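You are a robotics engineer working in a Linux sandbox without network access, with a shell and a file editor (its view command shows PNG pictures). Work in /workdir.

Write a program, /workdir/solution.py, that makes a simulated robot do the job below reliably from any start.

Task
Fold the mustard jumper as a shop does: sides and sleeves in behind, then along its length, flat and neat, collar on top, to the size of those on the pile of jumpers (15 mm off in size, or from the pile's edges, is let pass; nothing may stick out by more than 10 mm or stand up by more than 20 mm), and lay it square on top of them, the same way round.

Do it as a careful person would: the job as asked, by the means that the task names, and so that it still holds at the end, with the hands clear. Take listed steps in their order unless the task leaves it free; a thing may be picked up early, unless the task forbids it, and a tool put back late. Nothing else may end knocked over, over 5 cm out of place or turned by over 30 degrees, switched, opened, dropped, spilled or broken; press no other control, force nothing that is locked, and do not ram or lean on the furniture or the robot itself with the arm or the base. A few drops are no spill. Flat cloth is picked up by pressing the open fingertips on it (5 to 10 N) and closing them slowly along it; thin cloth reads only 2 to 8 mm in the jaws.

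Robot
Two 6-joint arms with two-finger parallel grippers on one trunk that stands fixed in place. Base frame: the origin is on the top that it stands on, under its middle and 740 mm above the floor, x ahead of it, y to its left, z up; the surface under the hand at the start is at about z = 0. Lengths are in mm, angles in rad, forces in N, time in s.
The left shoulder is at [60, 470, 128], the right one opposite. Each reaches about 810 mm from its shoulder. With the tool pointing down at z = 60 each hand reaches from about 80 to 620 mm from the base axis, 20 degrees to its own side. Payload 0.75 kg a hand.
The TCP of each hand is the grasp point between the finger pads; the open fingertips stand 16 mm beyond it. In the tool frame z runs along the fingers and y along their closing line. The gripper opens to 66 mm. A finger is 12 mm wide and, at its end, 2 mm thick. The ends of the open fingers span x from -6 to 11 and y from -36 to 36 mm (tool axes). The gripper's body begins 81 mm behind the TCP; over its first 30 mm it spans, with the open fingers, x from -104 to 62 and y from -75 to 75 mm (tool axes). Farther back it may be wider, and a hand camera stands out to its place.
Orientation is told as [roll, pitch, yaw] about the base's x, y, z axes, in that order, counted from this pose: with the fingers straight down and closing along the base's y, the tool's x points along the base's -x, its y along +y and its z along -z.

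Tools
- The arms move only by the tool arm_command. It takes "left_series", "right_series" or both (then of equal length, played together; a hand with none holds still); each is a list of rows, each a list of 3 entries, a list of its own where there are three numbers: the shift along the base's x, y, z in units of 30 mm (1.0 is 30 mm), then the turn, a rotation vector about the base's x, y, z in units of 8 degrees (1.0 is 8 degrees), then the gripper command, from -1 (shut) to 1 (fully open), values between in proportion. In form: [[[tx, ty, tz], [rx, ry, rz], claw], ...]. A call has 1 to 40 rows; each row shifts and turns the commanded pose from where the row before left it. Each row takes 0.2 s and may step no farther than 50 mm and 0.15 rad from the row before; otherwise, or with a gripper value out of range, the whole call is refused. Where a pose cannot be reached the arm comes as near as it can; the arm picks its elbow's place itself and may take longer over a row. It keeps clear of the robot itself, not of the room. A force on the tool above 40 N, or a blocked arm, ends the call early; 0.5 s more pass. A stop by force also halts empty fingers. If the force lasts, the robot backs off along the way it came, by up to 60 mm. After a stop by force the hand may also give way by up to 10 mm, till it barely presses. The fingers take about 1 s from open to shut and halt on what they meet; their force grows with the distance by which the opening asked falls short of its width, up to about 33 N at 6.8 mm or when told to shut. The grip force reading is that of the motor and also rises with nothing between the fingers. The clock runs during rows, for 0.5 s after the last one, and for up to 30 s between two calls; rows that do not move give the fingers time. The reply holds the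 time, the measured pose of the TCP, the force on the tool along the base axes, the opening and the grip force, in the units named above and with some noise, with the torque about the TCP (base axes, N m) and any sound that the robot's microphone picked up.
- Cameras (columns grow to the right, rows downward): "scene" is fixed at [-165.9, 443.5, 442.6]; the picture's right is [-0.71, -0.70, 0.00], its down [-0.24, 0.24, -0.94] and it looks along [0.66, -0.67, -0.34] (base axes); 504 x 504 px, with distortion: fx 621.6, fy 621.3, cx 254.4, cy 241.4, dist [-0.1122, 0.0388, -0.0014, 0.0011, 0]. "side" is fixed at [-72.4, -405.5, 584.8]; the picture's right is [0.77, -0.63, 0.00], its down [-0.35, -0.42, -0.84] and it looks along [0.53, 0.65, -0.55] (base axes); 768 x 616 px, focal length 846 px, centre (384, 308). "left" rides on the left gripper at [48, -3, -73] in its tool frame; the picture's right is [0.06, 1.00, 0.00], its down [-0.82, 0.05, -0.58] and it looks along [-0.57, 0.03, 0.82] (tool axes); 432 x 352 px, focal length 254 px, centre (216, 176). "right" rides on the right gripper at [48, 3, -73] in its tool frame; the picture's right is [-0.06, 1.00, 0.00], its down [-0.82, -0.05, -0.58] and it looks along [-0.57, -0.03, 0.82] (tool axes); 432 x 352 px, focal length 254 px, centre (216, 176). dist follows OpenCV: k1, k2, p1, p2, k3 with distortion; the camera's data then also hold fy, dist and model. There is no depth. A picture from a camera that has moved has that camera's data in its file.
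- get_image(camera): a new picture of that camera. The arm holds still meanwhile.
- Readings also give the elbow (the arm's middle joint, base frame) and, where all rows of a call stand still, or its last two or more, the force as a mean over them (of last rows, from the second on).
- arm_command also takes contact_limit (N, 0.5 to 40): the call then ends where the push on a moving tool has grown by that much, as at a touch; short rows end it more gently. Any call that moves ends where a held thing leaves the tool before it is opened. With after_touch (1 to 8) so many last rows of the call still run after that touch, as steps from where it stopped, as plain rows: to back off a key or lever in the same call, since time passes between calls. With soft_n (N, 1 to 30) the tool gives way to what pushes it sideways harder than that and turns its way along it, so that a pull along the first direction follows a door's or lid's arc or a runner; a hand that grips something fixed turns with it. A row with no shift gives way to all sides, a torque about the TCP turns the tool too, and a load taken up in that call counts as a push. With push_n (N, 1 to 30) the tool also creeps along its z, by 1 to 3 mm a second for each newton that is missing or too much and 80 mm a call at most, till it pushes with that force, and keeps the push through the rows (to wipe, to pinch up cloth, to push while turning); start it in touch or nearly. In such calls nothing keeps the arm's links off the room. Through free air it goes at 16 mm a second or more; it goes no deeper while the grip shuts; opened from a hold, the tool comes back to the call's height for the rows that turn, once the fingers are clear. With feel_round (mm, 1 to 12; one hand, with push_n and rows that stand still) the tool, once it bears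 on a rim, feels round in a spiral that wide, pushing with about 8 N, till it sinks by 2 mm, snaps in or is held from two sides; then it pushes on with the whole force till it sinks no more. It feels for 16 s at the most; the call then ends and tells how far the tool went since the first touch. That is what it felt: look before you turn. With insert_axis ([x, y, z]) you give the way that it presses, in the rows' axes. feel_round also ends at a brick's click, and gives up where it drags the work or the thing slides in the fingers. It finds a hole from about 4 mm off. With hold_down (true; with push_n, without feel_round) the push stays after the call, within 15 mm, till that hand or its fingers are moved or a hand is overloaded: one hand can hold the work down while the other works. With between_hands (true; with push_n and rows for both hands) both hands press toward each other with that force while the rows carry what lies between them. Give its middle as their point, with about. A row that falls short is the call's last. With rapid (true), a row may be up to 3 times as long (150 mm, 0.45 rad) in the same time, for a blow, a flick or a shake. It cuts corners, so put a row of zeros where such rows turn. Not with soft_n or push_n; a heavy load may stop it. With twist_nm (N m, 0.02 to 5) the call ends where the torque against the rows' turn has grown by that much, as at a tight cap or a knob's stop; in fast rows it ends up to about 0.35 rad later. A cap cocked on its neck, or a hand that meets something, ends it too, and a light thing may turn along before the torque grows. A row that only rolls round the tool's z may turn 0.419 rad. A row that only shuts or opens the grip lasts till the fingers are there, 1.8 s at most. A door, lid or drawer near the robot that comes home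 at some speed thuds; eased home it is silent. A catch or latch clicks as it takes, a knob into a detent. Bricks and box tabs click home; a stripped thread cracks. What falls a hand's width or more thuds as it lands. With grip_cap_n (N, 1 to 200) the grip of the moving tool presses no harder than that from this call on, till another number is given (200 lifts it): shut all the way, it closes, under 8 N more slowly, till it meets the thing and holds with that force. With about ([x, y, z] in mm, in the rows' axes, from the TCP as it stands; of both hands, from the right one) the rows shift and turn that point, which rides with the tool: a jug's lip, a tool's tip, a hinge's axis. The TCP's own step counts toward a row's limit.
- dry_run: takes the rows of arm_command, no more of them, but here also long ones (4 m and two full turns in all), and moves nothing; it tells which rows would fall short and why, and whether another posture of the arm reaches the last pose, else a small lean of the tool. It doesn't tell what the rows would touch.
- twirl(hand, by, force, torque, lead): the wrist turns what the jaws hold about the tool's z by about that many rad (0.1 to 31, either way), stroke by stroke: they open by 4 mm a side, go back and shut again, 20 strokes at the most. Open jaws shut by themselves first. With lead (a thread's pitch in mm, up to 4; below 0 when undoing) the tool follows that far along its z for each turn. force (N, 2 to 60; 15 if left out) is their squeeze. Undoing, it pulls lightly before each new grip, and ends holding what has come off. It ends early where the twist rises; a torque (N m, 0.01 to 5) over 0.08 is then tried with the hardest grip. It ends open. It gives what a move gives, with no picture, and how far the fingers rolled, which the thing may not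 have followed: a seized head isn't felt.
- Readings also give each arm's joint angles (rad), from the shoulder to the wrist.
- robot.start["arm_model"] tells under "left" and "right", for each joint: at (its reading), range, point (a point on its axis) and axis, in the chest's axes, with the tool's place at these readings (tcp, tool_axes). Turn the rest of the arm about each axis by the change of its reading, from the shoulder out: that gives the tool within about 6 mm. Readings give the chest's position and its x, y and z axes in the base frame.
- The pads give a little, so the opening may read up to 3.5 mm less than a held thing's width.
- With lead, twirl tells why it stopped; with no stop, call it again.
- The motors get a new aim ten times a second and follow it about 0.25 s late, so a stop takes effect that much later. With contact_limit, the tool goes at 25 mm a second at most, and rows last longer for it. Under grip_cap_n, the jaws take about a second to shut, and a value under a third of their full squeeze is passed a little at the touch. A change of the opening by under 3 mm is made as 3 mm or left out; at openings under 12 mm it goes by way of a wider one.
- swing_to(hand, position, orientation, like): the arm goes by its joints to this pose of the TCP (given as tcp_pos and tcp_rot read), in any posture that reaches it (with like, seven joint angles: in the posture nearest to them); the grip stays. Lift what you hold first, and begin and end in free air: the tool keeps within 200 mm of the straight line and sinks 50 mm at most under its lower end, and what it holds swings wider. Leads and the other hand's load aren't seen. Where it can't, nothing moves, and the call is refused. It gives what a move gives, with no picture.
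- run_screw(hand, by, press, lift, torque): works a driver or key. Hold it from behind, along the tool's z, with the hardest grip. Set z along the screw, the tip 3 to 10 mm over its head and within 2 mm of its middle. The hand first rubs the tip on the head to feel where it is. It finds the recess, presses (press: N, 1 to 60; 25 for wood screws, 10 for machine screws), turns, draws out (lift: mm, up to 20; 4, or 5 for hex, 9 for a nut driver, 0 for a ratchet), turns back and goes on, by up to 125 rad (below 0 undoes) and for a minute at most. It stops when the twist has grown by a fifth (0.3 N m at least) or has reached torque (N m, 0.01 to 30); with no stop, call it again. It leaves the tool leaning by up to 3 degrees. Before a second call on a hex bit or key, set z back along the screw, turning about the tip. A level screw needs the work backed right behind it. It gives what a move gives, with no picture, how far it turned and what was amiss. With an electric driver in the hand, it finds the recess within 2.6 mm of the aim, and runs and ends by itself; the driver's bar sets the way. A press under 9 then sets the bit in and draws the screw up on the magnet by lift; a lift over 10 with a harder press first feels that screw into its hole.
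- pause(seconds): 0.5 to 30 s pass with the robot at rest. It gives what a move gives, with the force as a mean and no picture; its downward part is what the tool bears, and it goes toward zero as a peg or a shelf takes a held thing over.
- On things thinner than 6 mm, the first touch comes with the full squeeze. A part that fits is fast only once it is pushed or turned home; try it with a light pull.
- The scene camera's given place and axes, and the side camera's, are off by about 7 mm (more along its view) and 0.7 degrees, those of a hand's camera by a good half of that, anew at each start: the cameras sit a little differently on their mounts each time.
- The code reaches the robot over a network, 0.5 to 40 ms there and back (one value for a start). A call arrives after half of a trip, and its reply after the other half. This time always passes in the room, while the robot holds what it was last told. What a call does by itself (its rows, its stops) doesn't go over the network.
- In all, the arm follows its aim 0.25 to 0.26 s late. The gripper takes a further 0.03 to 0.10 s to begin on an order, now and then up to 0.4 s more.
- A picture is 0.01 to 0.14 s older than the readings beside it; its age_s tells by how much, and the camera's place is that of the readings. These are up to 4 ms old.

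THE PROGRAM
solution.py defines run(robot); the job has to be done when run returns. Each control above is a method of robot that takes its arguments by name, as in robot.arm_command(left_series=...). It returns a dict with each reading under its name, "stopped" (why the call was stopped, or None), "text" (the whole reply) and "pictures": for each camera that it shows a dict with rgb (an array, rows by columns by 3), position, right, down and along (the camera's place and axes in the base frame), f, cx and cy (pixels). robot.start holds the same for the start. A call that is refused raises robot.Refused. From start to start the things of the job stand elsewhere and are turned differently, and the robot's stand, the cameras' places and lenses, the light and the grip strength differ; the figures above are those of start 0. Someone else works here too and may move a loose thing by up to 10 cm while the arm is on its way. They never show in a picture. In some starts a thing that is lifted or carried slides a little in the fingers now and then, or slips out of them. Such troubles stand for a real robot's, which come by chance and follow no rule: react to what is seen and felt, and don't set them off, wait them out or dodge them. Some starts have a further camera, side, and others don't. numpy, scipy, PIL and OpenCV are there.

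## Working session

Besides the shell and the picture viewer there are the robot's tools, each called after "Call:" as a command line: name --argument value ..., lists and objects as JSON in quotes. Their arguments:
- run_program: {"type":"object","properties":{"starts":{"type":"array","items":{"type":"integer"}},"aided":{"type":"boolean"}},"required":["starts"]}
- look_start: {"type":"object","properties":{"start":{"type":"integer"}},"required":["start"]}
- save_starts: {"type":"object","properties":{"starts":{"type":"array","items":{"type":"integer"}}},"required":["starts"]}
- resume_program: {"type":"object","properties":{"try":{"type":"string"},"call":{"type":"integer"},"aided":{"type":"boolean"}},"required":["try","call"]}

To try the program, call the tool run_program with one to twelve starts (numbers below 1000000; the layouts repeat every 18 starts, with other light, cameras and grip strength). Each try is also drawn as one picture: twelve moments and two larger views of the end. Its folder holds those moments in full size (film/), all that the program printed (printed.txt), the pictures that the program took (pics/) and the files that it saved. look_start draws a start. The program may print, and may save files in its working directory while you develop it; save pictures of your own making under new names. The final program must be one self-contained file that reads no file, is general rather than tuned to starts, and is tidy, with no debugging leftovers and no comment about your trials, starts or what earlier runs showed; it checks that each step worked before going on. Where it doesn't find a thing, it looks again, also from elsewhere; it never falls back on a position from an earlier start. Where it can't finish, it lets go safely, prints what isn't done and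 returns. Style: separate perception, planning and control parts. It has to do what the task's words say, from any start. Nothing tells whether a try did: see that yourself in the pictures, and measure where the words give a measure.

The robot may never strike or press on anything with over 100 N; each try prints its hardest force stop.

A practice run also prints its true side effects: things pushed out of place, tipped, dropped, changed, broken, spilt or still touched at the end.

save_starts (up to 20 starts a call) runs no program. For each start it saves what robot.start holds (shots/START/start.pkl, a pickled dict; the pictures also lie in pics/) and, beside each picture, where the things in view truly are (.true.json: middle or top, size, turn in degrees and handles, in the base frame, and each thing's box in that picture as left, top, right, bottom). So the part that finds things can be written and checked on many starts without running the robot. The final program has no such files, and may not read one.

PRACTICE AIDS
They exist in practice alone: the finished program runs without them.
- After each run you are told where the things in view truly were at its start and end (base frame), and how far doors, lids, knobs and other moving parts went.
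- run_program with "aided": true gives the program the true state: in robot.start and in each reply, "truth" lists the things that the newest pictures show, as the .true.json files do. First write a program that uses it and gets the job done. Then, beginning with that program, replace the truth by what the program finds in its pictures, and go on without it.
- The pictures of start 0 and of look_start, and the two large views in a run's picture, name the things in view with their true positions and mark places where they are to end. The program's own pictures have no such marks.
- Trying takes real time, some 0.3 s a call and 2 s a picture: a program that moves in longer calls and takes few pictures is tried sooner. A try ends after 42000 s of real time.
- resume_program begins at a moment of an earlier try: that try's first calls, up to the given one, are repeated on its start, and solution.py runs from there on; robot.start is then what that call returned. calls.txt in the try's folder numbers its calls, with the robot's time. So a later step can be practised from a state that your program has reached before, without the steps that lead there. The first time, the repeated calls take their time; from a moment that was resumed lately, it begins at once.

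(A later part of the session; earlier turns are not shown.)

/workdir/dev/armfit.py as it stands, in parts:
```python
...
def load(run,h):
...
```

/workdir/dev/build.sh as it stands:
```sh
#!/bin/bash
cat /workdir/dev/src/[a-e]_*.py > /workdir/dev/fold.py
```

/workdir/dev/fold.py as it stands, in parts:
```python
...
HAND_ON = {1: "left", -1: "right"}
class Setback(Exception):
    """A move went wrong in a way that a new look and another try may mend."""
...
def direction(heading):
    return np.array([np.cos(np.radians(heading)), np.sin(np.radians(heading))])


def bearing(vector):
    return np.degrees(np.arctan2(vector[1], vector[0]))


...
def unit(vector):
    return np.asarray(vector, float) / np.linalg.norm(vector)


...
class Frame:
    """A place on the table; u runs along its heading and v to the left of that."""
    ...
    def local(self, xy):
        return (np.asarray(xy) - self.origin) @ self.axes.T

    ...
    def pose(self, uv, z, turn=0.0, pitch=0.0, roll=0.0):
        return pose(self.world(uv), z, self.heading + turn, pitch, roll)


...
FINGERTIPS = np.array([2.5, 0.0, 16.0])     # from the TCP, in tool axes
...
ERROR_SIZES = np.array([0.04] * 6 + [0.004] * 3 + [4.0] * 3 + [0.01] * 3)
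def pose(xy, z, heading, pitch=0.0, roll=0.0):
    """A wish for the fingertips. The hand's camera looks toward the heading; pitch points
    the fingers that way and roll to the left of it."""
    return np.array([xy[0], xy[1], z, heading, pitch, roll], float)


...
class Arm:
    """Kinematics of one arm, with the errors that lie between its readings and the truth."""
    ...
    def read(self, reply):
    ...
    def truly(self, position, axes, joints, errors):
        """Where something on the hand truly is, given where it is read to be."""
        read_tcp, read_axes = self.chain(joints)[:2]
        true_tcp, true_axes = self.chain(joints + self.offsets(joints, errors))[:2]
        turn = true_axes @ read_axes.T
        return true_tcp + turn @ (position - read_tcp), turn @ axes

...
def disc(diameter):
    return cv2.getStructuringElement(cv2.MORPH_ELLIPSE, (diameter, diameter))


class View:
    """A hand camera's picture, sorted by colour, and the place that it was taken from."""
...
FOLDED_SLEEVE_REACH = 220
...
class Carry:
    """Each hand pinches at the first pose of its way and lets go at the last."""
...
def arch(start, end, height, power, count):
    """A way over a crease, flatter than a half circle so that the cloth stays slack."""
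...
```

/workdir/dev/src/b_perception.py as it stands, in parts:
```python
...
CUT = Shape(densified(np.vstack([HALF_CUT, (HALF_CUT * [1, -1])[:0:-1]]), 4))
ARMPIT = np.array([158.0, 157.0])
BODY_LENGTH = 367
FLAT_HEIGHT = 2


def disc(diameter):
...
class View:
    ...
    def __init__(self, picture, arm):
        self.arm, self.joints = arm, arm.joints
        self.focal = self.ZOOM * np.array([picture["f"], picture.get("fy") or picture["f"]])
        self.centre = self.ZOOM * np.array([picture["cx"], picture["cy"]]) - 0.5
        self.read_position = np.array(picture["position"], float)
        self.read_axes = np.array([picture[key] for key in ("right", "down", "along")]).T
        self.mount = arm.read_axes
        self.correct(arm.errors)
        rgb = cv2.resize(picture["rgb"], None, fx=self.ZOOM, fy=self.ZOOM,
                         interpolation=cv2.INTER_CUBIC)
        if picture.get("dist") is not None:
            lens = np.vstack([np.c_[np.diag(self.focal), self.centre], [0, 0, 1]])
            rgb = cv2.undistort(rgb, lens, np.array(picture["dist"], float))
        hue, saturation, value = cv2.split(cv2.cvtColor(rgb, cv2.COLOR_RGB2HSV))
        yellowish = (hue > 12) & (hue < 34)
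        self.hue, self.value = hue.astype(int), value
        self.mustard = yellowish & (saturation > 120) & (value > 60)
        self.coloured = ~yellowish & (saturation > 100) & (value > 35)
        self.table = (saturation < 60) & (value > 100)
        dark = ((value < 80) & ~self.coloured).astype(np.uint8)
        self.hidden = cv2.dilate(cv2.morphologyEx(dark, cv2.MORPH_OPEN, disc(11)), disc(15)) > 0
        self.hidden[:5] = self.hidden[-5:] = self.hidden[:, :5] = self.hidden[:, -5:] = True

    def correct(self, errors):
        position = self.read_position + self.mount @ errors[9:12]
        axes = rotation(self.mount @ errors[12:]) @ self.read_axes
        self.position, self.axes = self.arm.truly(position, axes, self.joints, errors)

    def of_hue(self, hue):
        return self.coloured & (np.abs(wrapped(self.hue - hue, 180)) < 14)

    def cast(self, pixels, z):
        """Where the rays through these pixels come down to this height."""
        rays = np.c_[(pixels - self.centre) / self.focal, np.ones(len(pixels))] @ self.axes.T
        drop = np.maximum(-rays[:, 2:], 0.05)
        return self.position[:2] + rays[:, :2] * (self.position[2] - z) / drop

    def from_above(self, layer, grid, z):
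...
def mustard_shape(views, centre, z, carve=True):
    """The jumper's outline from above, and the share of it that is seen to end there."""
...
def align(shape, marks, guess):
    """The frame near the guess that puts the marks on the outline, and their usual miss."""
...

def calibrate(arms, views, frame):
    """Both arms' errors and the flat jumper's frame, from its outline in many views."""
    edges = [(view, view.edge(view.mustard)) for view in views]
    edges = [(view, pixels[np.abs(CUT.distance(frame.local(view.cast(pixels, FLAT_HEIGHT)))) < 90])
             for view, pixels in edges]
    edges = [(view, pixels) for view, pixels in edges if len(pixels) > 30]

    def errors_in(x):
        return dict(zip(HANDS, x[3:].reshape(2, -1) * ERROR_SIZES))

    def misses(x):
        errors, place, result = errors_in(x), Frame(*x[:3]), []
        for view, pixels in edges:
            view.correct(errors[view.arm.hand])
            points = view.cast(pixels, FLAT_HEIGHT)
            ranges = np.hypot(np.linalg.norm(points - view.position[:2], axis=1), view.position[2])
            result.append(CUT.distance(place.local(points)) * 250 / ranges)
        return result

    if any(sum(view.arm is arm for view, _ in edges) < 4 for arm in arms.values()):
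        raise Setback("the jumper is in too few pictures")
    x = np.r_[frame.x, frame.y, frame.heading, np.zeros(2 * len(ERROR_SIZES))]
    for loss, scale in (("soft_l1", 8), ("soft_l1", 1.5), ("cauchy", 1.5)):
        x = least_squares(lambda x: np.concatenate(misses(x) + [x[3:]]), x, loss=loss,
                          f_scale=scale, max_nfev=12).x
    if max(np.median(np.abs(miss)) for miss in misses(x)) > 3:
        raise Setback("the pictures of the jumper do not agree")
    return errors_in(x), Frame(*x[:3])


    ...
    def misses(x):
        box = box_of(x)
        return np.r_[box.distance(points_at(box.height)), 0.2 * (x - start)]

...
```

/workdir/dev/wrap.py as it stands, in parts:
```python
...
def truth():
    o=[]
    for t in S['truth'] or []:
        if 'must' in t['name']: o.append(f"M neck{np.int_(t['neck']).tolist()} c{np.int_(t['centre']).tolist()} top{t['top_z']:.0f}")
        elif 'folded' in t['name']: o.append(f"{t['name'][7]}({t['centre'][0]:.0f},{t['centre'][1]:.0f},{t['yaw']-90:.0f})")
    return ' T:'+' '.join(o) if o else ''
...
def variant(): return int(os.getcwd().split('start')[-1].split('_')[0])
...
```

View /tmp/s.png

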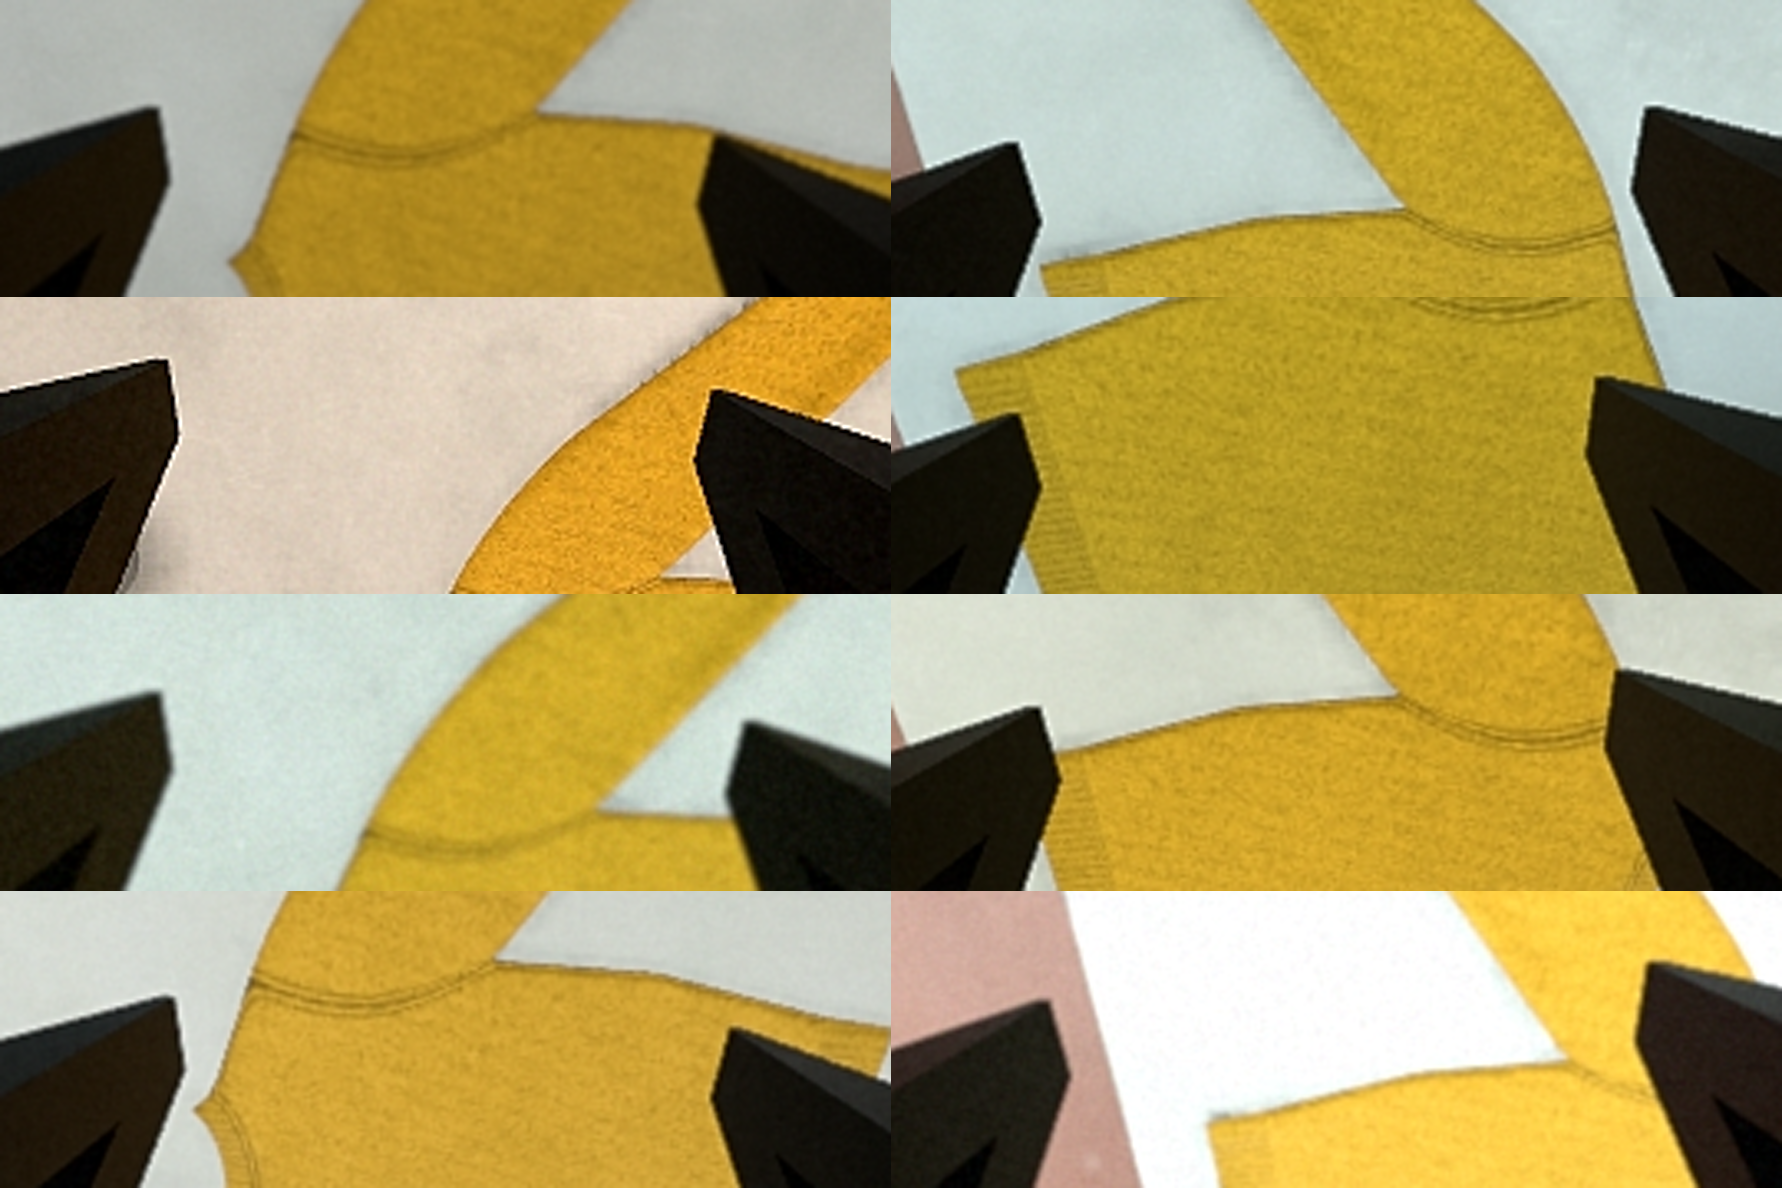

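```bash
cd /workdir/dev; cat > tips.py <<'E'
import pickle,glob,cv2,numpy as np,sys
import fold as F
np.set_printoptions(precision=1,suppress=True,linewidth=200)
def corners(value):
    dark=(value<95).astype(np.uint8); H,W=dark.shape
    dark=cv2.morphologyEx(dark,cv2.MORPH_OPEN,F.disc(3))
    out=[]
    for inward in (1,-1):
        r,c=np.nonzero(dark); k=(np.abs(c-(W/2-inward*.2*W))<.1*W)&(np.abs(r-.41*H)<.13*H); P=np.c_[c,r][k].astype(float)
        for d in ((inward*.6,-.8),(inward,.12)):
            s=P@d; out.append(P[s>s.max()-.7].mean(0))
    return np.array(out)
A=[]
for s in range(18):
    d=pickle.load(open(f'../shots/{s}/start.pkl','rb'))
    for h in F.HANDS:
        arm=F.Arm(d,h); v=F.View(d['pictures'][h],arm); px=corners(v.value)
        rays=np.c_[(px-v.centre)/v.focal,np.ones(4)]@v.read_axes.T@arm.read_axes; o=(v.read_position-arm.read_tcp)@arm.read_axes
        Q=o+rays*((16-o[2])/rays[:,2:]); A.append(Q[:,:2].ravel()); print(s,h,o,Q[:,:2].ravel(),arm.gap,d['pictures'][h]['f'],d['pictures'][h].get('dist'))
A=np.array(A); print(A.mean(0),A.std(0),A[::2].mean(0),A[1::2].mean(0)); print('width',(A[:,5]-A[:,1]).mean(),(A[:,5]-A[:,1]).std())
E
python3 tips.py | cut -c1-150
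```

```text
0 left [ 48.2  -1.4 -73.7] [  6.2 -33.   -2.8 -32.9   5.7  32.5  -3.8  32.5] 66.0 253.7 None
0 right [ 47.2   2.  -73.8] [  8.5 -35.7  -0.8 -35.7   9.   29.9  -0.2  29.6] 66.0 253.7 None
1 left [ 47.7  -1.6 -73.6] [  2.3 -33.5  -7.2 -33.4   2.6  31.4  -7.   31.5] 66.0 253.7 None
1 right [ 47.4   2.  -74.3] [  8.5 -35.2  -0.9 -35.    8.2  30.   -1.2  29.8] 66.0 253.7 None
2 left [ 47.9  -1.7 -73.4] [  5.2 -35.5  -4.1 -35.4   5.   30.7  -4.5  30.7] 66.0 253.7 None
2 right [ 47.1   2.1 -73.9] [  6.9 -32.2  -2.6 -32.2   7.1  32.6  -2.1  32.4] 66.0 253.7 None
3 left [ 48.   -1.6 -73.6] [  6.1 -32.8  -3.7 -32.5   6.1  35.5  -4.1  35.6] 66.0 253.7 None
3 right [ 47.2   1.8 -74.2] [  6.6 -34.5  -3.1 -34.5   6.8  33.6  -3.3  33.5] 66.0 253.7 None
4 left [ 47.8  -1.8 -73.2] [  9.3 -32.2   0.2 -31.9   9.2  34.7  -0.2  34.7] 66.1 253.7 None
4 right [ 47.2   1.9 -74. ] [ 11.1 -34.    1.3 -34.1  11.4  31.6   1.9  31.5] 66.1 253.7 None
5 left [ 47.8  -1.8 -73.7] [ 14.  -34.8   4.1 -34.6  14.1  35.3   4.2  35.2] 66.0 253.7 None
5 right [ 47.    1.7 -73.8] [  5.8 -39.8  -4.  -39.9   5.8  27.3  -3.4  27. ] 66.0 253.7 None
6 left [ 47.9  -2.  -73.2] [  3.  -30.6  -6.1 -30.6   1.9  33.8  -7.5  33.6] 66.0 253.7 None
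6 right [ 47.    2.2 -73.9] [  7.1 -36.1  -2.6 -36.1   6.7  30.9  -3.   30.8] 66.0 253.7 None
7 left [ 48.2  -1.8 -73.3] [  6.6 -36.5  -2.5 -36.1   6.6  29.8  -2.8  29.7] 66.0 253.7 None
7 right [ 47.2   2.1 -73.8] [  8.2 -30.   -1.  -29.9   8.4  34.4  -0.6  34.1] 66.0 253.7 None
8 left [ 48.1  -1.8 -73.2] [  9.1 -30.8  -0.1 -30.6   8.5  32.8  -1.4  33. ] 65.9 253.7 None
8 right [ 47.1   1.6 -73.9] [  7.  -37.1  -3.1 -37.2   6.3  30.2  -3.5  29.9] 65.9 253.7 None
9 left [ 47.8  -1.5 -73.1] [  9.6 -29.9   0.1 -29.6   9.6  36.1   0.4  36. ] 66.0 253.7 None
9 right [ 47.3   1.8 -73.7] [ 12.3 -33.5   2.  -33.5  12.3  36.7   2.3  36.2] 66.0 253.7 None
10 left [ 47.9  -1.8 -73.4] [  5.4 -29.2  -3.3 -29.    5.1  35.7  -3.9  35.7] 65.9 253.7 None
10 right [ 47.    2.  -73.7] [  3.9 -38.8  -7.1 -38.9   4.5  34.1  -5.8  33.9] 65.9 253.7 None
11 left [ 47.8  -1.6 -73.4] [  6.3 -35.   -3.7 -34.7   6.4  34.4  -3.9  34.2] 66.0 253.7 None
11 right [ 46.9   2.  -73.9] [  1.1 -30.7  -9.  -30.5   1.5  38.4  -8.6  38.1] 66.0 253.7 None
12 left [ 48.2  -1.4 -73.3] [  4.9 -31.6  -5.6 -31.4   5.1  40.9  -5.5  41.1] 66.0 253.7 None
12 right [ 47.5   1.8 -73.9] [  6.2 -34.9  -3.9 -35.1   6.5  33.6  -2.9  33.4] 66.0 253.7 None
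13 left [ 48.   -1.5 -73.4] [  8.1 -35.3  -1.5 -35.    7.8  33.5  -2.   33.5] 66.1 253.7 None
13 right [ 47.2   2.  -73.7] [  7.7 -33.1  -2.5 -33.2   8.2  36.1  -1.6  35.9] 66.1 253.7 None
14 left [ 47.7  -1.5 -73.5] [  8.5 -30.7  -0.7 -30.5   8.2  33.1  -1.4  33.2] 66.0 253.7 None
14 right [ 47.2   2.  -73.9] [  1.5 -34.1  -8.3 -34.    1.7  32.7  -7.5  32.5] 66.0 253.7 None
15 left [ 48.   -1.7 -73.5] [  8.3 -31.5  -1.1 -31.4   8.2  33.1  -1.   33.1] 66.0 253.7 None
15 right [ 47.3   1.9 -73.9] [  5.6 -34.2  -4.  -33.9   6.4  33.2  -3.2  33.1] 66.0 253.7 None
16 left [ 47.9  -1.7 -73.3] [  9.9 -28.    1.  -28.1   9.   33.6   0.   33.4] 66.0 253.7 None
16 right [ 47.1   1.9 -73.8] [  9.5 -31.4  -0.9 -31.3   9.4  39.5  -0.8  39.1] 66.0 253.7 None
17 left [ 48.2  -1.4 -73.5] [  8.5 -35.9  -1.4 -36.    8.1  32.1  -2.   32.2] 65.9 253.7 None
17 right [ 47.3   1.9 -74. ] [  7.2 -36.4  -2.4 -36.3   7.5  29.9  -2.   29.7] 65.9 253.7 None
[  7.1 -33.6  -2.5 -33.5   7.1  33.4  -2.5  33.3] [2.7 2.7 2.8 2.7 2.7 2.8 2.7 2.8] [  7.3 -32.6  -2.1 -32.4   7.1  33.8  -2.6  33.8] [  6.9 -34.5  -2
width 67.00341119154139 2.472757245276866
```

```bash
cd /workdir/dev; python3 - <<'E'
import re
p='src/b_perception.py'; s=open(p).read()
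s=s.replace('''FLAT_HEIGHT = 2
''','''FLAT_HEIGHT = 2
TIP_CORNERS = np.array([(7.2, -33.2), (-2.4, -33.2), (7.2, 33.2), (-2.4, 33.2)])    # tool axes
''')
s=s.replace('''        self.mount = arm.read_axes
''','''        self.mount, self.tcp = arm.read_axes, arm.read_tcp
''')
s=s.replace('''        self.position, self.axes = self.arm.truly(position, axes, self.joints, errors)

''','''        self.position, self.axes = self.arm.truly(position, axes, self.joints, errors)
        self.in_tool = (position - self.tcp) @ self.mount, self.mount.T @ axes

''')
s=s.replace('''    def cast(self, pixels, z):
        """Where the rays through these pixels come down to this height."""
        rays = np.c_[(pixels - self.centre) / self.focal, np.ones(len(pixels))] @ self.axes.T
        drop = np.maximum(-rays[:, 2:], 0.05)
        return self.position[:2] + rays[:, :2] * (self.position[2] - z) / drop
''','''    def rays(self, pixels):
        return np.c_[(pixels - self.centre) / self.focal, np.ones(len(pixels))]

    def cast(self, pixels, z):
        """Where the rays through these pixels come down to this height."""
        rays = self.rays(pixels) @ self.axes.T
        drop = np.maximum(-rays[:, 2:], 0.05)
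        return self.position[:2] + rays[:, :2] * (self.position[2] - z) / drop

    def at_fingertips(self, pixels):
        """Where the rays through these pixels pass the fingertips, in tool axes."""
        position, axes = self.in_tool
        rays = self.rays(pixels) @ axes.T
        return position[:2] + rays[:, :2] * (FINGERTIPS[2] - position[2]) / rays[:, 2:]
''')
s=s.replace('''def calibrate(arms, views, frame):
    """Both arms' errors and the flat jumper's frame, from its outline in many views."""
''','''def tip_corners(views):
    """The pixels of the open fingertips' corners: all that stays dark in one camera's views."""
    value = np.max([view.value for view in views], axis=0)
    pixels = np.argwhere(cv2.morphologyEx(np.uint8(value < 115), cv2.MORPH_OPEN, disc(3)))[:, ::-1]
    places = views[0].at_fingertips(pixels)
    corners = []
    for corner, upward in zip(TIP_CORNERS, (1.3, -0.12, 1.3, -0.12)):
        near = np.abs(places - corner).max(axis=1) < 16
        if not near.any():
            raise Setback("a fingertip is not in its camera's view")
        reach = pixels[near] @ unit([-np.sign(corner[1]), -upward])
        corners.append(pixels[near][reach > reach.max() - 0.7].mean(axis=0))
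    return np.array(corners)


def calibrate(arms, views, frame):
    """Both arms' errors and the flat jumper's frame, from its outline and the fingertips."""
''')
s=s.replace('''    if any(sum(view.arm is arm for view, _ in edges) < 4 for arm in arms.values()):
        raise Setback("the jumper is in too few pictures")
    x = np.r_[frame.x, frame.y, frame.heading, np.zeros(2 * len(ERROR_SIZES))]
    for loss, scale in (("soft_l1", 8), ("soft_l1", 1.5), ("cauchy", 1.5)):
        x = least_squares(lambda x: np.concatenate(misses(x) + [x[3:]]), x, loss=loss,
                          f_scale=scale, max_nfev=12).x
''','''    def all_misses(x):
        outline = misses(x)
        tips = [2 * (view.at_fingertips(corners) - TIP_CORNERS).ravel() for view, corners in fingers]
        return np.concatenate(outline + tips * TIP_WEIGHT + [x[3:]])

    own = [[view for view, _ in edges if view.arm is arm] for arm in arms.values()]
    if min(map(len, own)) < 4:
        raise Setback("the jumper is in too few pictures")
    fingers = [(of_hand[0], tip_corners(of_hand)) for of_hand in own]
    x = np.r_[frame.x, frame.y, frame.heading, np.zeros(2 * len(ERROR_SIZES))]
    for loss, scale in (("soft_l1", 8), ("soft_l1", 1.5), ("cauchy", 1.5)):
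        x = least_squares(all_misses, x, loss=loss, f_scale=scale, max_nfev=12).x
''')
s=s.replace('FLAT_HEIGHT = 2\n','FLAT_HEIGHT = 2\nTIP_WEIGHT = 10                 # a corner counts as this many points of the outline\n',1)
open(p,'w').write(s)
E
./build.sh; cat > caltest.py <<'E'
import pickle,glob,numpy as np,sys,re
import fold as F
np.set_printoptions(precision=1,suppress=True,linewidth=200)
for run in sorted(glob.glob(f'../runs/{sys.argv[1]}_start*')):
    arms={}; views=[]; truth=None
    for f in sorted(glob.glob(run+'/*_cal_*.pkl')):
        d=pickle.load(open(f,'rb')); a=pickle.loads(d['arm']); v=F.View(d['raw'],a); v.arm=arms.setdefault(a.hand,a); views.append(v)
        for t in d['truth'] or []:
            if 'must' in t['name']: truth=t
    shape,_=F.mustard_shape(views[:2],np.array([350,-40.]),2,carve=False)
    fr0,_=F.align(shape,F.CUT.points,F.Frame(*(shape.centroid-F.CUT.centroid),0))
    c=np.array(truth['own_corners'])[:,:2]; vv=c[0]-c[1]; yaw=F.bearing(vv)-90
    for w in map(int,sys.argv[2:]):
        F.TIP_WEIGHT=w
        for v in views: v.correct(np.zeros(15))
        e,fr=F.calibrate(arms,views,fr0); o=''
        for h in F.HANDS:
            own=[v for v in views if v.arm.hand==h]; m=own[0].at_fingertips(F.tip_corners(own))-F.TIP_CORNERS
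            o+=f' {h[0]} tip{m.mean(0)} w{m[2:,1].mean()-m[:2,1].mean():.1f} mount{e[h][9:12]}{np.degrees(e[h][12:])}'
        print(run[-2:],w,'neck err',fr.origin-truth['neck'][:2],f'{fr.heading-yaw:.1f}',o)
E
python3 caltest.py 021 0 10
```

```text
19 0 neck err [-13.6   3.9] -0.3  l tip[ 2.1 -0.7] w2.7 mount[ 7.4 -0.3 -5.1][ 0.1 -0.4  0. ] r tip[3.9 1.6] w0.0 mount[2.2 2.3 9.7][-0.2  0.1 -0.3]
19 10 neck err [-9.6  3.6] -0.2  l tip[ 0.2 -0.1] w1.1 mount[ 3.7  0.8 -3.2][ 0.1 -0.1  0.4] r tip[0.5 0.3] w0.7 mount[-1.4  1.   8.5][-0.2  0.5 -0.2]
23 0 neck err [-6. -1.] 0.4  l tip[ 2.5 -1.2] w-0.1 mount[ 2.4 -1.4 -6.5][-0.1 -0.4  0.1] r tip[-1.2 -0.1] w3.0 mount[-0.4  4.8 -3.6][-0.1  0.1  0.1]
23 10 neck err [-3.3 -1. ] 0.2  l tip[ 0.4 -0.2] w0.6 mount[ 0.5 -0.1 -7.6][-0.1 -0.2  0.5] r tip[ 0.  -0.1] w1.1 mount[-0.4  4.8 -0.9][-0.1  0.   0.5]
25 0 neck err [-2.4  2.9] 0.3  l tip[ 1.5 -0.5] w2.8 mount[ 2.4 -2.2 -1.5][-0.1  0.2  0.2] r tip[-0.2 -0.1] w0.7 mount[-0.9  2.3 -0.5][ 0.   0.2 -0.1]
25 10 neck err [-0.8  2.1] 0.1  l tip[ 0.2 -0.3] w1.3 mount[-0.3 -1.9  0.3][-0.2  0.4  0.3] r tip[ 0. -0.] w0.3 mount[-0.9  2.8  0. ][0.1 0.2 0.5]
26 0 neck err [-7.9  2.2] 0.1  l tip[ 2.6 -0.2] w1.6 mount[-0.5  2.6 -2.4][ 0.4 -0.2 -0.1] r tip[1.6 1.7] w1.1 mount[ 4.6  1.6 -1.4][-0.2  0.1  0.1]
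26 10 neck err [-5.6  1.3] 0.0  l tip[ 0.4 -0.1] w1.0 mount[-3.6  2.7 -1.8][ 0.3  0.1 -0.1] r tip[0.2 0.1] w0.7 mount[ 2.6 -0.5 -1.1][-0.4  0.3  0. ]
27 0 neck err [-5.   3.9] 0.3  l tip[1. 1.] w2.7 mount[ 5.3 -1.2 -5.4][ 0.1  0.  -0.4] r tip[ 3.2 -0.1] w0.7 mount[ 1.6 -0.8  3. ][-0.6 -0.5  0.3]
27 10 neck err [-3.4  3.2] 0.4  l tip[0.2 1. ] w2.3 mount[ 4. -1. -5.][ 0.1  0.2 -0.1] r tip[ 0.2 -0. ] w0.5 mount[-2.2 -0.6  3.1][-0.5 -0.1  0.2]
30 0 neck err [-1.6  1.8] 0.3  l tip[1.4 0.8] w1.8 mount[ 4.1 -1.7 -5.8][ 0.7 -0.   0. ] r tip[1.6 0.3] w0.1 mount[ 2.7  0.6 -3.7][-0.3 -0.6  0.1]
30 10 neck err [-0.7  0.4] 0.3  l tip[0.2 0.4] w1.2 mount[ 2.2 -2.5 -5.2][ 0.6  0.2 -0.4] r tip[ 0.2 -0. ] w0.4 mount[ 1.3  0.5 -4.3][-0.2 -0.4  0.2]
32 0 neck err [-1.8  5.1] 0.5  l tip[ 1.7 -0.9] w1.7 mount[ 4.9 -2.2 -5.8][ 0.2 -0.   0. ] r tip[-0.5  0.1] w0.6 mount[-5.3  4.3  2.6][-0.1  0.3 -0.1]
32 10 neck err [-0.8  4.5] 0.3  l tip[ 0.3 -0.3] w0.8 mount[ 2.5 -1.7 -4.7][ 0.3  0.2 -0.2] r tip[-0.  0.] w0.2 mount[-5.   4.3  3.2][-0.1  0.2  0.2]
34 0 neck err [-7.7 -1.7] -0.1  l tip[-0.4 -1. ] w0.6 mount[-3.8 -4.4 -0.4][-0.5  0.2  0.2] r tip[-0.2  1.5] w1.8 mount[-0.4  6.2  3. ][ 0.2  0.1 -0. ]
34 10 neck err [-5.6 -1.1] 0.0  l tip[-0.  -0.1] w0.0 mount[-3.8 -3.5  0.4][-0.4  0.1 -0.2] r tip[0.1 0.3] w0.4 mount[-1.   4.9  4.8][0.1 0.  0.3]
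```

```bash
cd /workdir/dev; sed -i 's/(7.2, -33.2), (-2.4, -33.2), (7.2, 33.2), (-2.4, 33.2)/(7.2, -33.5), (-2.4, -33.5), (7.2, 33.5), (-2.4, 33.5)/' src/b_perception.py; ./build.sh
cat > exp.py <<'E'
"""Variants of the planning functions for experiments."""
import numpy as np, fold as F
from fold import *
V=dict(c=0,slack=0,power=1.6,h=.5,flip=35,apex=0,inset=7,open=30,z=10,wd=20)
def sleeve_fold(shape, frame, side):
    v=dict(V); v.update(V.get('L' if side>0 else 'R',{}))
    points = frame.local(shape.points) * [1, side]
    points = points[points[:, 1] > FOLDED_SLEEVE_REACH - 10]
    root = ARMPIT + [-48, 18]
    lengths = np.linalg.norm(points - root, axis=1)
    cuff = points[lengths > lengths.max() - 8].mean(axis=0)
    pick = cuff - v['inset'] * unit(cuff - root)
    normal = direction(v['c'] + 90)
    full = 2 * (pick - ARMPIT) @ normal
    span = full - v['slack']
    place = pick - span * normal
    way = arch(frame.pose(pick * [1, side], 4, -side * 40),
               frame.pose(place * [1, side], v['z'], side * (40 + 2 * v['c']),0,side*v['flip']),
               v['h']*full - 14, v['power'], 14)
    s=np.linspace(0,1,15)
    way[:,:2]+=np.outer(np.sin(np.pi*s)**1.5*v['apex'],frame.axes[0])
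    way[:,5]=side*v['flip']*np.clip(2*s-1,0,1)
    return Carry({HAND_ON[side]: way}, v['open'], v['wd']*direction(frame.heading+side*(2*v['c']-50)))
def install(**k):
    V.update(k); F.sleeve_fold=sleeve_fold
E
cat > ../solution.py <<'E'
import sys; sys.path.insert(0,'/workdir/dev')
import wrap, exp
VAR={9:dict(c=0,slack=14,power=1.5,flip=0,wd=0),27:dict(c=0,slack=0),45:dict(c=0,slack=0,apex=-60),63:dict(c=0,slack=-15,apex=-30),
 6:dict(c=7,slack=0,apex=-40),24:dict(c=13,slack=0,apex=-60),42:dict(c=-8,slack=0),60:dict(c=-19,slack=4),
 15:dict(c=0,slack=0,power=2),33:dict(c=0,slack=0,power=1.5,h=.35),51:dict(c=0,slack=0,power=2,h=.22),69:dict(c=7,slack=10,apex=-80,inset=14)}
def run(robot):
    exp.install(**VAR[wrap.variant()]); wrap.run(robot,until='side1')
E
cat mock.py | head -60; head -5 ../runs/021_start19/solution.py
```

```text
import sys,os,pickle,numpy as np,cv2
sys.path.insert(0,'/workdir/dev')
import fold as F, wrap
from scipy.spatial.distance import cdist
from scipy.spatial.transform import Rotation as Rot
LAY=pickle.load(open('/workdir/dev/layouts.pk','rb'))
BODY=np.array([(x,y,z) for x in(-30,15,62) for y in(-75,-37,0,37,75) for z in(-81,-111)]+[(x,y,z) for x in(-104,-70) for y in(-20,20) for z in(-81,-111,-150)]+[(60,0,-73)]+[(0,y*k,z) for k in(1,-1) for y,z in((36,16),(50,-20),(65,-55))],float)
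class Refused(Exception): pass
class Mock:
    Refused=Refused
    def __init__(s,n):
        s.start=pickle.load(open(f'/workdir/shots/{n}/start.pkl','rb')); L=LAY[n]; s.arm={h:F.Arm(s.start,h) for h in F.HANDS}
        s.q={h:a.joints for h,a in s.arm.items()}; s.cmd={h:(a.read_tcp,a.read_axes) for h,a in s.arm.items()}; s.pose=dict(s.cmd); s.gap=dict.fromkeys(F.HANDS,66.); s.F=dict.fromkeys(F.HANDS,0.); s.t=0
        g=F.table_grid(np.array([180,0.]),400,3).reshape(-1,2); s.P=F.Frame(*L['neck'],L['yaw']).world(g[F.CUT.distance(g)<-1.5]); s.z=2; g=g[F.CUT.distance(g)<-1.5]; s.sl=np.abs(g[:,1])>156
        p=L['pile'].get('blue') or L['pile'].get('green') or ([400,560],-10); s.pile=F.Frame(*p[0],p[1]); s.home=s.pile; s.pick={}; s.worst={}
    def note(s,k,v,*info):
        k=(wrap.S['step'],k)
        if v>s.worst.get(k,(0,))[0]: s.worst[k]=(round(v),*info)
    def tips(s,h): return s.pose[h][0]+s.pose[h][1]@F.FINGERTIPS
    def surface(s,p):
        on=np.abs(s.pile.local(p[:2])).max()<80; c=np.linalg.norm(s.P-p[:2],axis=1).min()<20
        return 77*on+(3 if not on else 20)*c
    def arm_command(s,**k):
        n=len(next(iter(k.values()))); assert n<=40; s.t+=.2*n+.5
        for i in range(n):
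            old={h:s.tips(h) for h in F.HANDS}; oldR={h:s.pose[h][1] for h in F.HANDS}; pts={}; opened=[]
            for h,a in s.arm.items():
                if h+'_series' in k:
                    d,w,g=k[h+'_series'][i]; d=np.array(d)*30; w=np.radians(8)*np.array(w); assert np.linalg.norm(d)<=50 and np.linalg.norm(w)<=.15 and -1<=g<=1
                    s.cmd[h]=t,R=s.cmd[h][0]+d,F.rotation(w)@s.cmd[h][1]; p=t+R@F.FINGERTIPS; z=s.surface(p); s.F[h]=max(0,z-p[2])*1.5; p[2]=max(z,p[2])
                    t2,R2,q=a.command_for(p,R,s.q[h]); s.note('jump',np.abs(q-s.q[h]).max()*100-55,h,p.round()); s.q[h]=q; s.pose[h]=t2,R2
                    s.note('reach',np.linalg.norm(t2+R2@F.FINGERTIPS-p)+200*np.linalg.norm(F.turn_between(R,R2))-2,h,p.round(),q.round(1))
                    if p[2]<30: s.note('tilt',np.degrees(np.arccos(-R[2,2]))-45,h,p.round())
                    if g<-.99 and h not in s.pick and s.surface(p)>0 and s.F[h]>0: s.pick[h]=p[:2]
                    s.gap[h]=max((g+1)*33,4*(h in s.pick))
                    if g>-.9 and h in s.pick: opened.append(h)
                t,R,P,A=a.chain(s.q[h]); B=t+BODY@R.T; C=np.vstack([np.linspace(P[2],P[4],8),np.linspace(P[4],t-R[:,2]*110,4)]); pts[h]=np.vstack([B,C]),np.r_[np.zeros(len(B)),[32]*len(C)]
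                s.note('table',8-B[:-6,2].min(),h,t.round()); Q,r=pts[h]
                s.note('pole',(62+r-np.hypot(Q[:,0],Q[:,1])).max(),h,t.round())
                top=77+45*(s.z>50); L=np.abs(s.pile.local(B[:-6,:2])).max(1); s.note('pile',np.minimum(100-15*(wrap.S['step']=='return')-L,top+8-B[:-6,2]).max(),h,t.round())
            s.note('clash',25-(cdist(pts['left'][0],pts['right'][0])-pts['left'][1][:,None]-pts['right'][1]).min(),s.tips('left').round(),s.tips('right').round())
            if opened:
                A=np.array([s.pick.pop(h) for h in opened]); B=np.array([s.tips(h) for h in opened]); Z=B[:,2].mean(); B=B[:,:2]
                if Z>70:
                    fa=F.Frame(*A.mean(0),F.bearing(A[0]-A[1])-90); fb=F.Frame(*B.mean(0),F.bearing(B[0]-B[1])-90); s.P=fb.world(fa.local(s.P)*[-1,1]+[14,0]); s.z=92
                else:
                    d=F.unit((A-B).sum(0)); M=(A+B)/2; nn=d if len(A)==1 else F.unit((M[0]-M[1])[::-1]*[1,-1]); nn=nn*np.sign(nn@d); m=M.mean(0)-nn*(14 if len(A)>1 else 7); e=(s.P-m)@nn*(s.sl if len(A)==1 else 1)
                    s.P=s.P-2*np.maximum(e,0)[:,None]*nn
            on=[h for h in F.HANDS if s.F[h]>1 and s.gap[h]>60]
            if len(on)==2:
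                fa=F.Frame(*(old['left']+old['right'])[:2]/2,F.bearing(old['left']-old['right'])); a,b=s.tips('left'),s.tips('right'); s.P=F.Frame(*(a+b)[:2]/2,F.bearing(a-b)).world(fa.local(s.P))
            p=s.tips('left'); dy=F.wrapped(F.bearing(s.pose['left'][1][:,1])-F.bearing(oldR['left'][:,1])); new=None
            if on==['left'] and p[2]>70: new=F.Frame(*(s.pile.origin+(p-old['left'])[:2]),s.pile.heading+dy)
            elif p[2]<25 and np.abs(s.pile.local(p[:2])).max()<105:
                l=s.pile.local(old['left'][:2]); l=l*min(1,106/np.abs(l).max()); f=F.Frame(*p[:2],s.pile.heading+dy); new=f.moved(*-l)
            if new:
                if s.z>50: s.P=new.world(s.pile.local(s.P))
                s.pile=new; c=new.world([[92,92],[92,-92],[-92,92],[-92,-92]]); s.note('plate',115-np.linalg.norm(F.densified(c[[0,1,3,2]],10)-[60,470],axis=1).min())
        r=dict(stopped=None,text='',t=s.t)
        for h in F.HANDS:
import sys; sys.path.insert(0,'/workdir/dev')
import wrap
def run(robot):
    wrap.S['snaplaid']=('lay',)
    wrap.run(robot)
```

Call:
run_program --starts '[9,27,45,63,6,24,42,60,15,33,51,69]'

```text
start 9: the program ran to its end; ended at 88 s after 73 calls; force stops 0; side effects: none; picture: runs/022_start9/film.png
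truly, at the start (base frame, mm): mustard jumper middle [317.0, 0.0, 2.0], its own corners (two of the hem, then the upper outer ends) [[418.0, 353.0, 6.0], [418.0, -353.0, 6.0], [175.0, -164.0, 1.0], [175.0, 164.0, 1.0]], the middle of its top edge [134.0, 0.0, 2.0], 100% lying open; folded blue jumper middle [299.0, 556.0, 64.0], turned 97.0 degrees; folded red jumper middle [295.0, 545.0, 38.0], turned 98.0 degrees; folded green jumper middle [302.0, 543.0, 13.0], turned 95.0 degrees
truly, at the end (base frame, mm): mustard jumper middle [327.0, -5.0, 6.0], its own corners (two of the hem, then the upper outer ends) [[413.0, -48.0, 18.0], [412.0, 36.0, 12.0], [204.0, -109.0, 19.0], [190.0, 126.0, 17.0]], the middle of its top edge [145.0, -3.0, 2.0], 69% lying open

start 27: the program ran to its end; ended at 101 s after 79 calls; force stops 0; side effects: none; picture: runs/022_start27/film.png
truly, at the start (base frame, mm): mustard jumper middle [317.0, 0.0, 2.0], its own corners (two of the hem, then the upper outer ends) [[418.0, 353.0, 6.0], [418.0, -353.0, 6.0], [175.0, -164.0, 1.0], [175.0, 164.0, 1.0]], the middle of its top edge [134.0, 0.0, 2.0], 100% lying open
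truly, at the end (base frame, mm): mustard jumper middle [332.0, 6.0, 7.0], its own corners (two of the hem, then the upper outer ends) [[420.0, -49.0, 12.0], [416.0, 64.0, 15.0], [211.0, -117.0, 31.0], [204.0, 138.0, 26.0]], the middle of its top edge [145.0, 0.0, 2.0], 68% lying open; folded blue jumper middle [299.0, 556.0, 64.0], turned 97.0 degrees

start 45: the program ran to its end; ended at 85 s after 77 calls; force stops 0; side effects: none; picture: runs/022_start45/film.png
truly, at the start (base frame, mm): mustard jumper middle [317.0, 0.0, 2.0], its own corners (two of the hem, then the upper outer ends) [[418.0, 353.0, 6.0], [418.0, -353.0, 6.0], [175.0, -164.0, 1.0], [175.0, 164.0, 1.0]], the middle of its top edge [134.0, 0.0, 2.0], 100% lying open
truly, at the end (base frame, mm): mustard jumper middle [317.0, 0.0, 2.0], its own corners (two of the hem, then the upper outer ends) [[418.0, 353.0, 6.0], [418.0, -353.0, 6.0], [175.0, -164.0, 1.0], [175.0, 164.0, 1.0]], the middle of its top edge [134.0, 0.0, 2.0], 100% lying open; folded blue jumper middle [299.0, 556.0, 64.0], turned 97.0 degrees; folded red jumper middle [295.0, 545.0, 38.0], turned 98.0 degrees; folded green jumper middle [302.0, 543.0, 13.0], turned 95.0 degrees

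start 63: the program ran to its end; ended at 119 s after 77 calls; force stops 0; side effects: none; picture: runs/022_start63/film.png
truly, at the start (base frame, mm): mustard jumper middle [317.0, 0.0, 2.0], its own corners (two of the hem, then the upper outer ends) [[418.0, 353.0, 6.0], [418.0, -353.0, 6.0], [175.0, -164.0, 1.0], [175.0, 164.0, 1.0]], the middle of its top edge [134.0, 0.0, 2.0], 100% lying open; folded blue jumper middle [299.0, 556.0, 64.0], turned 97.0 degrees; folded red jumper middle [295.0, 545.0, 38.0], turned 98.0 degrees; folded green jumper middle [302.0, 543.0, 13.0], turned 95.0 degrees
truly, at the end (base frame, mm): mustard jumper middle [317.0, 0.0, 2.0], its own corners (two of the hem, then the upper outer ends) [[418.0, 353.0, 6.0], [418.0, -353.0, 6.0], [175.0, -164.0, 1.0], [175.0, 164.0, 1.0]], the middle of its top edge [134.0, 0.0, 2.0], 100% lying open; folded blue jumper middle [299.0, 556.0, 64.0], turned 97.0 degrees; folded red jumper middle [295.0, 545.0, 38.0], turned 98.0 degrees; folded green jumper middle [302.0, 543.0, 13.0], turned 95.0 degrees

start 6: the program ran to its end; ended at 91 s after 68 calls; force stops 0; side effects: none; picture: runs/022_start6/film.png
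truly, at the start (base frame, mm): mustard jumper middle [367.0, -50.0, 2.0], its own corners (two of the hem, then the upper outer ends) [[468.0, 303.0, 6.0], [468.0, -403.0, 6.0], [225.0, -214.0, 1.0], [225.0, 114.0, 1.0]], the middle of its top edge [184.0, -50.0, 2.0], 100% lying open; folded blue jumper middle [336.0, 478.0, 64.0], turned 111.0 degrees; folded red jumper middle [333.0, 465.0, 38.0], turned 112.0 degrees; folded green jumper middle [340.0, 462.0, 13.0], turned 110.0 degrees
truly, at the end (base frame, mm): mustard jumper middle [386.0, -47.0, 6.0], its own corners (two of the hem, then the upper outer ends) [[507.0, -57.0, 9.0], [514.0, -35.0, 19.0], [250.0, -154.0, 8.0], [247.0, 49.0, 12.0]], the middle of its top edge [194.0, -54.0, 2.0], 68% lying open; folded blue jumper middle [336.0, 478.0, 64.0], turned 111.0 degrees

start 24: the program ran to its end; ended at 95 s after 74 calls; force stops 0; side effects: none; picture: runs/022_start24/film.png
truly, at the start (base frame, mm): mustard jumper middle [367.0, -50.0, 2.0], its own corners (two of the hem, then the upper outer ends) [[468.0, 303.0, 6.0], [468.0, -403.0, 6.0], [225.0, -214.0, 1.0], [225.0, 114.0, 1.0]], the middle of its top edge [184.0, -50.0, 2.0], 100% lying open; folded blue jumper middle [336.0, 478.0, 64.0], turned 111.0 degrees; folded red jumper middle [333.0, 465.0, 38.0], turned 112.0 degrees; folded green jumper middle [340.0, 462.0, 13.0], turned 110.0 degrees
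truly, at the end (base frame, mm): mustard jumper middle [399.0, -44.0, 5.0], its own corners (two of the hem, then the upper outer ends) [[547.0, -10.0, 12.0], [531.0, -82.0, 21.0], [268.0, -120.0, 10.0], [255.0, 49.0, 16.0]], the middle of its top edge [196.0, -52.0, 2.0], 68% lying open; folded blue jumper middle [336.0, 478.0, 64.0], turned 111.0 degrees

start 42: the program ran to its end; ended at 86 s after 66 calls; force stops 0; side effects: none; picture: runs/022_start42/film.png
truly, at the start (base frame, mm): mustard jumper middle [367.0, -50.0, 2.0], its own corners (two of the hem, then the upper outer ends) [[468.0, 303.0, 6.0], [468.0, -403.0, 6.0], [225.0, -214.0, 1.0], [225.0, 114.0, 1.0]], the middle of its top edge [184.0, -50.0, 2.0], 100% lying open; folded blue jumper middle [336.0, 478.0, 64.0], turned 111.0 degrees; folded red jumper middle [333.0, 465.0, 38.0], turned 112.0 degrees; folded green jumper middle [340.0, 462.0, 13.0], turned 110.0 degrees
truly, at the end (base frame, mm): mustard jumper middle [364.0, -50.0, 7.0], its own corners (two of the hem, then the upper outer ends) [[408.0, -123.0, 13.0], [395.0, 17.0, 24.0], [240.0, -206.0, 15.0], [238.0, 76.0, 16.0]], the middle of its top edge [193.0, -53.0, 2.0], 70% lying open; folded blue jumper middle [336.0, 478.0, 64.0], turned 111.0 degrees; folded red jumper middle [333.0, 465.0, 38.0], turned 112.0 degrees

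start 60: the program ran to its end; ended at 86 s after 69 calls; force stops 0; side effects: none; picture: runs/022_start60/film.png
truly, at the start (base frame, mm): mustard jumper middle [367.0, -50.0, 2.0], its own corners (two of the hem, then the upper outer ends) [[468.0, 303.0, 6.0], [468.0, -403.0, 6.0], [225.0, -214.0, 1.0], [225.0, 114.0, 1.0]], the middle of its top edge [184.0, -50.0, 2.0], 100% lying open; folded blue jumper middle [336.0, 478.0, 64.0], turned 111.0 degrees; folded red jumper middle [333.0, 465.0, 38.0], turned 112.0 degrees; folded green jumper middle [340.0, 462.0, 13.0], turned 110.0 degrees
truly, at the end (base frame, mm): mustard jumper middle [348.0, -53.0, 6.0], its own corners (two of the hem, then the upper outer ends) [[317.0, -127.0, 11.0], [308.0, 18.0, 25.0], [238.0, -219.0, 2.0], [232.0, 108.0, 4.0]], the middle of its top edge [192.0, -56.0, 2.0], 73% lying open; folded blue jumper middle [336.0, 478.0, 64.0], turned 111.0 degrees; folded red jumper middle [333.0, 465.0, 38.0], turned 112.0 degrees

start 15: the program ran to its end; ended at 97 s after 80 calls; force stops 0; side effects: none; picture: runs/022_start15/film.png
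truly, at the start (base frame, mm): mustard jumper middle [320.0, -56.0, 2.0], its own corners (two of the hem, then the upper outer ends) [[413.0, 299.0, 6.0], [429.0, -407.0, 6.0], [182.0, -223.0, 1.0], [175.0, 105.0, 1.0]], the middle of its top edge [137.0, -60.0, 2.0], 100% lying open
truly, at the end (base frame, mm): mustard jumper middle [341.0, -49.0, 8.0], its own corners (two of the hem, then the upper outer ends) [[416.0, -105.0, 25.0], [428.0, 26.0, 23.0], [239.0, -150.0, 29.0], [231.0, 69.0, 30.0]], the middle of its top edge [155.0, -59.0, 2.0], 62% lying open

start 33: the program ran to its end; ended at 96 s after 69 calls; force stops 0; side effects: none; picture: runs/022_start33/film.png
truly, at the start (base frame, mm): mustard jumper middle [320.0, -56.0, 2.0], its own corners (two of the hem, then the upper outer ends) [[413.0, 299.0, 6.0], [429.0, -407.0, 6.0], [182.0, -223.0, 1.0], [175.0, 105.0, 1.0]], the middle of its top edge [137.0, -60.0, 2.0], 100% lying open
truly, at the end (base frame, mm): mustard jumper middle [330.0, -61.0, 5.0], its own corners (two of the hem, then the upper outer ends) [[422.0, -113.0, 16.0], [423.0, -16.0, 17.0], [198.0, -200.0, 20.0], [189.0, 49.0, 14.0]], the middle of its top edge [147.0, -64.0, 2.0], 68% lying open

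start 51: the program ran to its end; ended at 99 s after 81 calls; force stops 0; side effects: none; picture: runs/022_start51/film.png
truly, at the start (base frame, mm): mustard jumper middle [320.0, -56.0, 2.0], its own corners (two of the hem, then the upper outer ends) [[413.0, 299.0, 6.0], [429.0, -407.0, 6.0], [182.0, -223.0, 1.0], [175.0, 105.0, 1.0]], the middle of its top edge [137.0, -60.0, 2.0], 100% lying open
truly, at the end (base frame, mm): mustard jumper middle [331.0, -57.0, 6.0], its own corners (two of the hem, then the upper outer ends) [[403.0, -75.0, 18.0], [439.0, -16.0, 14.0], [202.0, -168.0, 15.0], [188.0, 62.0, 18.0]], the middle of its top edge [147.0, -63.0, 2.0], 67% lying open

start 69: the program ran to its end; ended at 134 s after 89 calls; force stops 0; side effects: none; picture: runs/022_start69/film.png
truly, at the start (base frame, mm): mustard jumper middle [320.0, -56.0, 2.0], its own corners (two of the hem, then the upper outer ends) [[413.0, 299.0, 6.0], [429.0, -407.0, 6.0], [182.0, -223.0, 1.0], [175.0, 105.0, 1.0]], the middle of its top edge [137.0, -60.0, 2.0], 100% lying open; folded red jumper middle [372.0, 552.0, 38.0], turned 61.0 degrees; folded green jumper middle [374.0, 544.0, 13.0], turned 59.0 degrees
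truly, at the end (base frame, mm): mustard jumper middle [338.0, -58.0, 5.0], its own corners (two of the hem, then the upper outer ends) [[476.0, -45.0, 6.0], [420.0, -65.0, 26.0], [197.0, -190.0, 22.0], [197.0, 43.0, 15.0]], the middle of its top edge [146.0, -61.0, 2.0], 70% lying open
```

```bash
cd /workdir/dev; grep -H "SETBACK\|END\|Error" ../runs/022_*/log.txt | cut -c9-200; A=.8 python3 sheet.py 022 'sleeveL_end_*,sleeveR_end_*' 6 2000
```

```text
022_start15/log.txt:  SETBACK the jumper does not lie flat
022_start15/log.txt:  SETBACK the jumper does not lie flat
022_start15/log.txt:  SETBACK the jumper does not lie flat
022_start15/log.txt:END [] t 96 real 439 
022_start24/log.txt:  SETBACK a hand fell short of its aim
022_start24/log.txt:END [] t 95 real 447 
022_start27/log.txt:  SETBACK the jumper does not lie flat
022_start27/log.txt:  SETBACK the jumper does not lie flat
022_start27/log.txt:END [] t 100 real 473 
022_start33/log.txt:END [] t 96 real 473 
022_start42/log.txt:END [] t 86 real 416 
022_start45/log.txt:  SETBACK the top of the pile is not in view
022_start45/log.txt:  SETBACK the top of the pile is not in view
022_start45/log.txt:  SETBACK the top of the pile is not in view
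022_start45/log.txt:  SETBACK the top of the pile is not in view
022_start45/log.txt:END ['could not measure the pile: the top of the pile is not in view'] t 85 real 99 
022_start51/log.txt:  SETBACK a hand fell short of its aim
022_start51/log.txt:  SETBACK the jumper does not lie flat
022_start51/log.txt:  SETBACK the jumper does not lie flat
022_start51/log.txt:  SETBACK the jumper does not lie flat
022_start51/log.txt:  SETBACK the jumper does not lie flat
022_start51/log.txt:END ['could not fold the right sleeve: the jumper does not lie flat'] t 99 real 455 
022_start6/log.txt:END [] t 90 real 419 
022_start60/log.txt:END [] t 85 real 413 
022_start63/log.txt:  SETBACK the top of the pile is not in view
022_start63/log.txt:  SETBACK the top of the pile is not in view
022_start63/log.txt:  SETBACK the top of the pile is not in view
022_start63/log.txt:  SETBACK the top of the pile is not in view
022_start63/log.txt:END ['could not measure the pile: the top of the pile is not in view'] t 119 real 120 
022_start69/log.txt:  SETBACK the cloth slipped out of the fingers
022_start69/log.txt:END [] t 134 real 602 
022_start9/log.txt:  SETBACK the jumper does not lie flat
022_start9/log.txt:  SETBACK the jumper does not lie flat
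022_start9/log.txt:END [] t 88 real 420 
```

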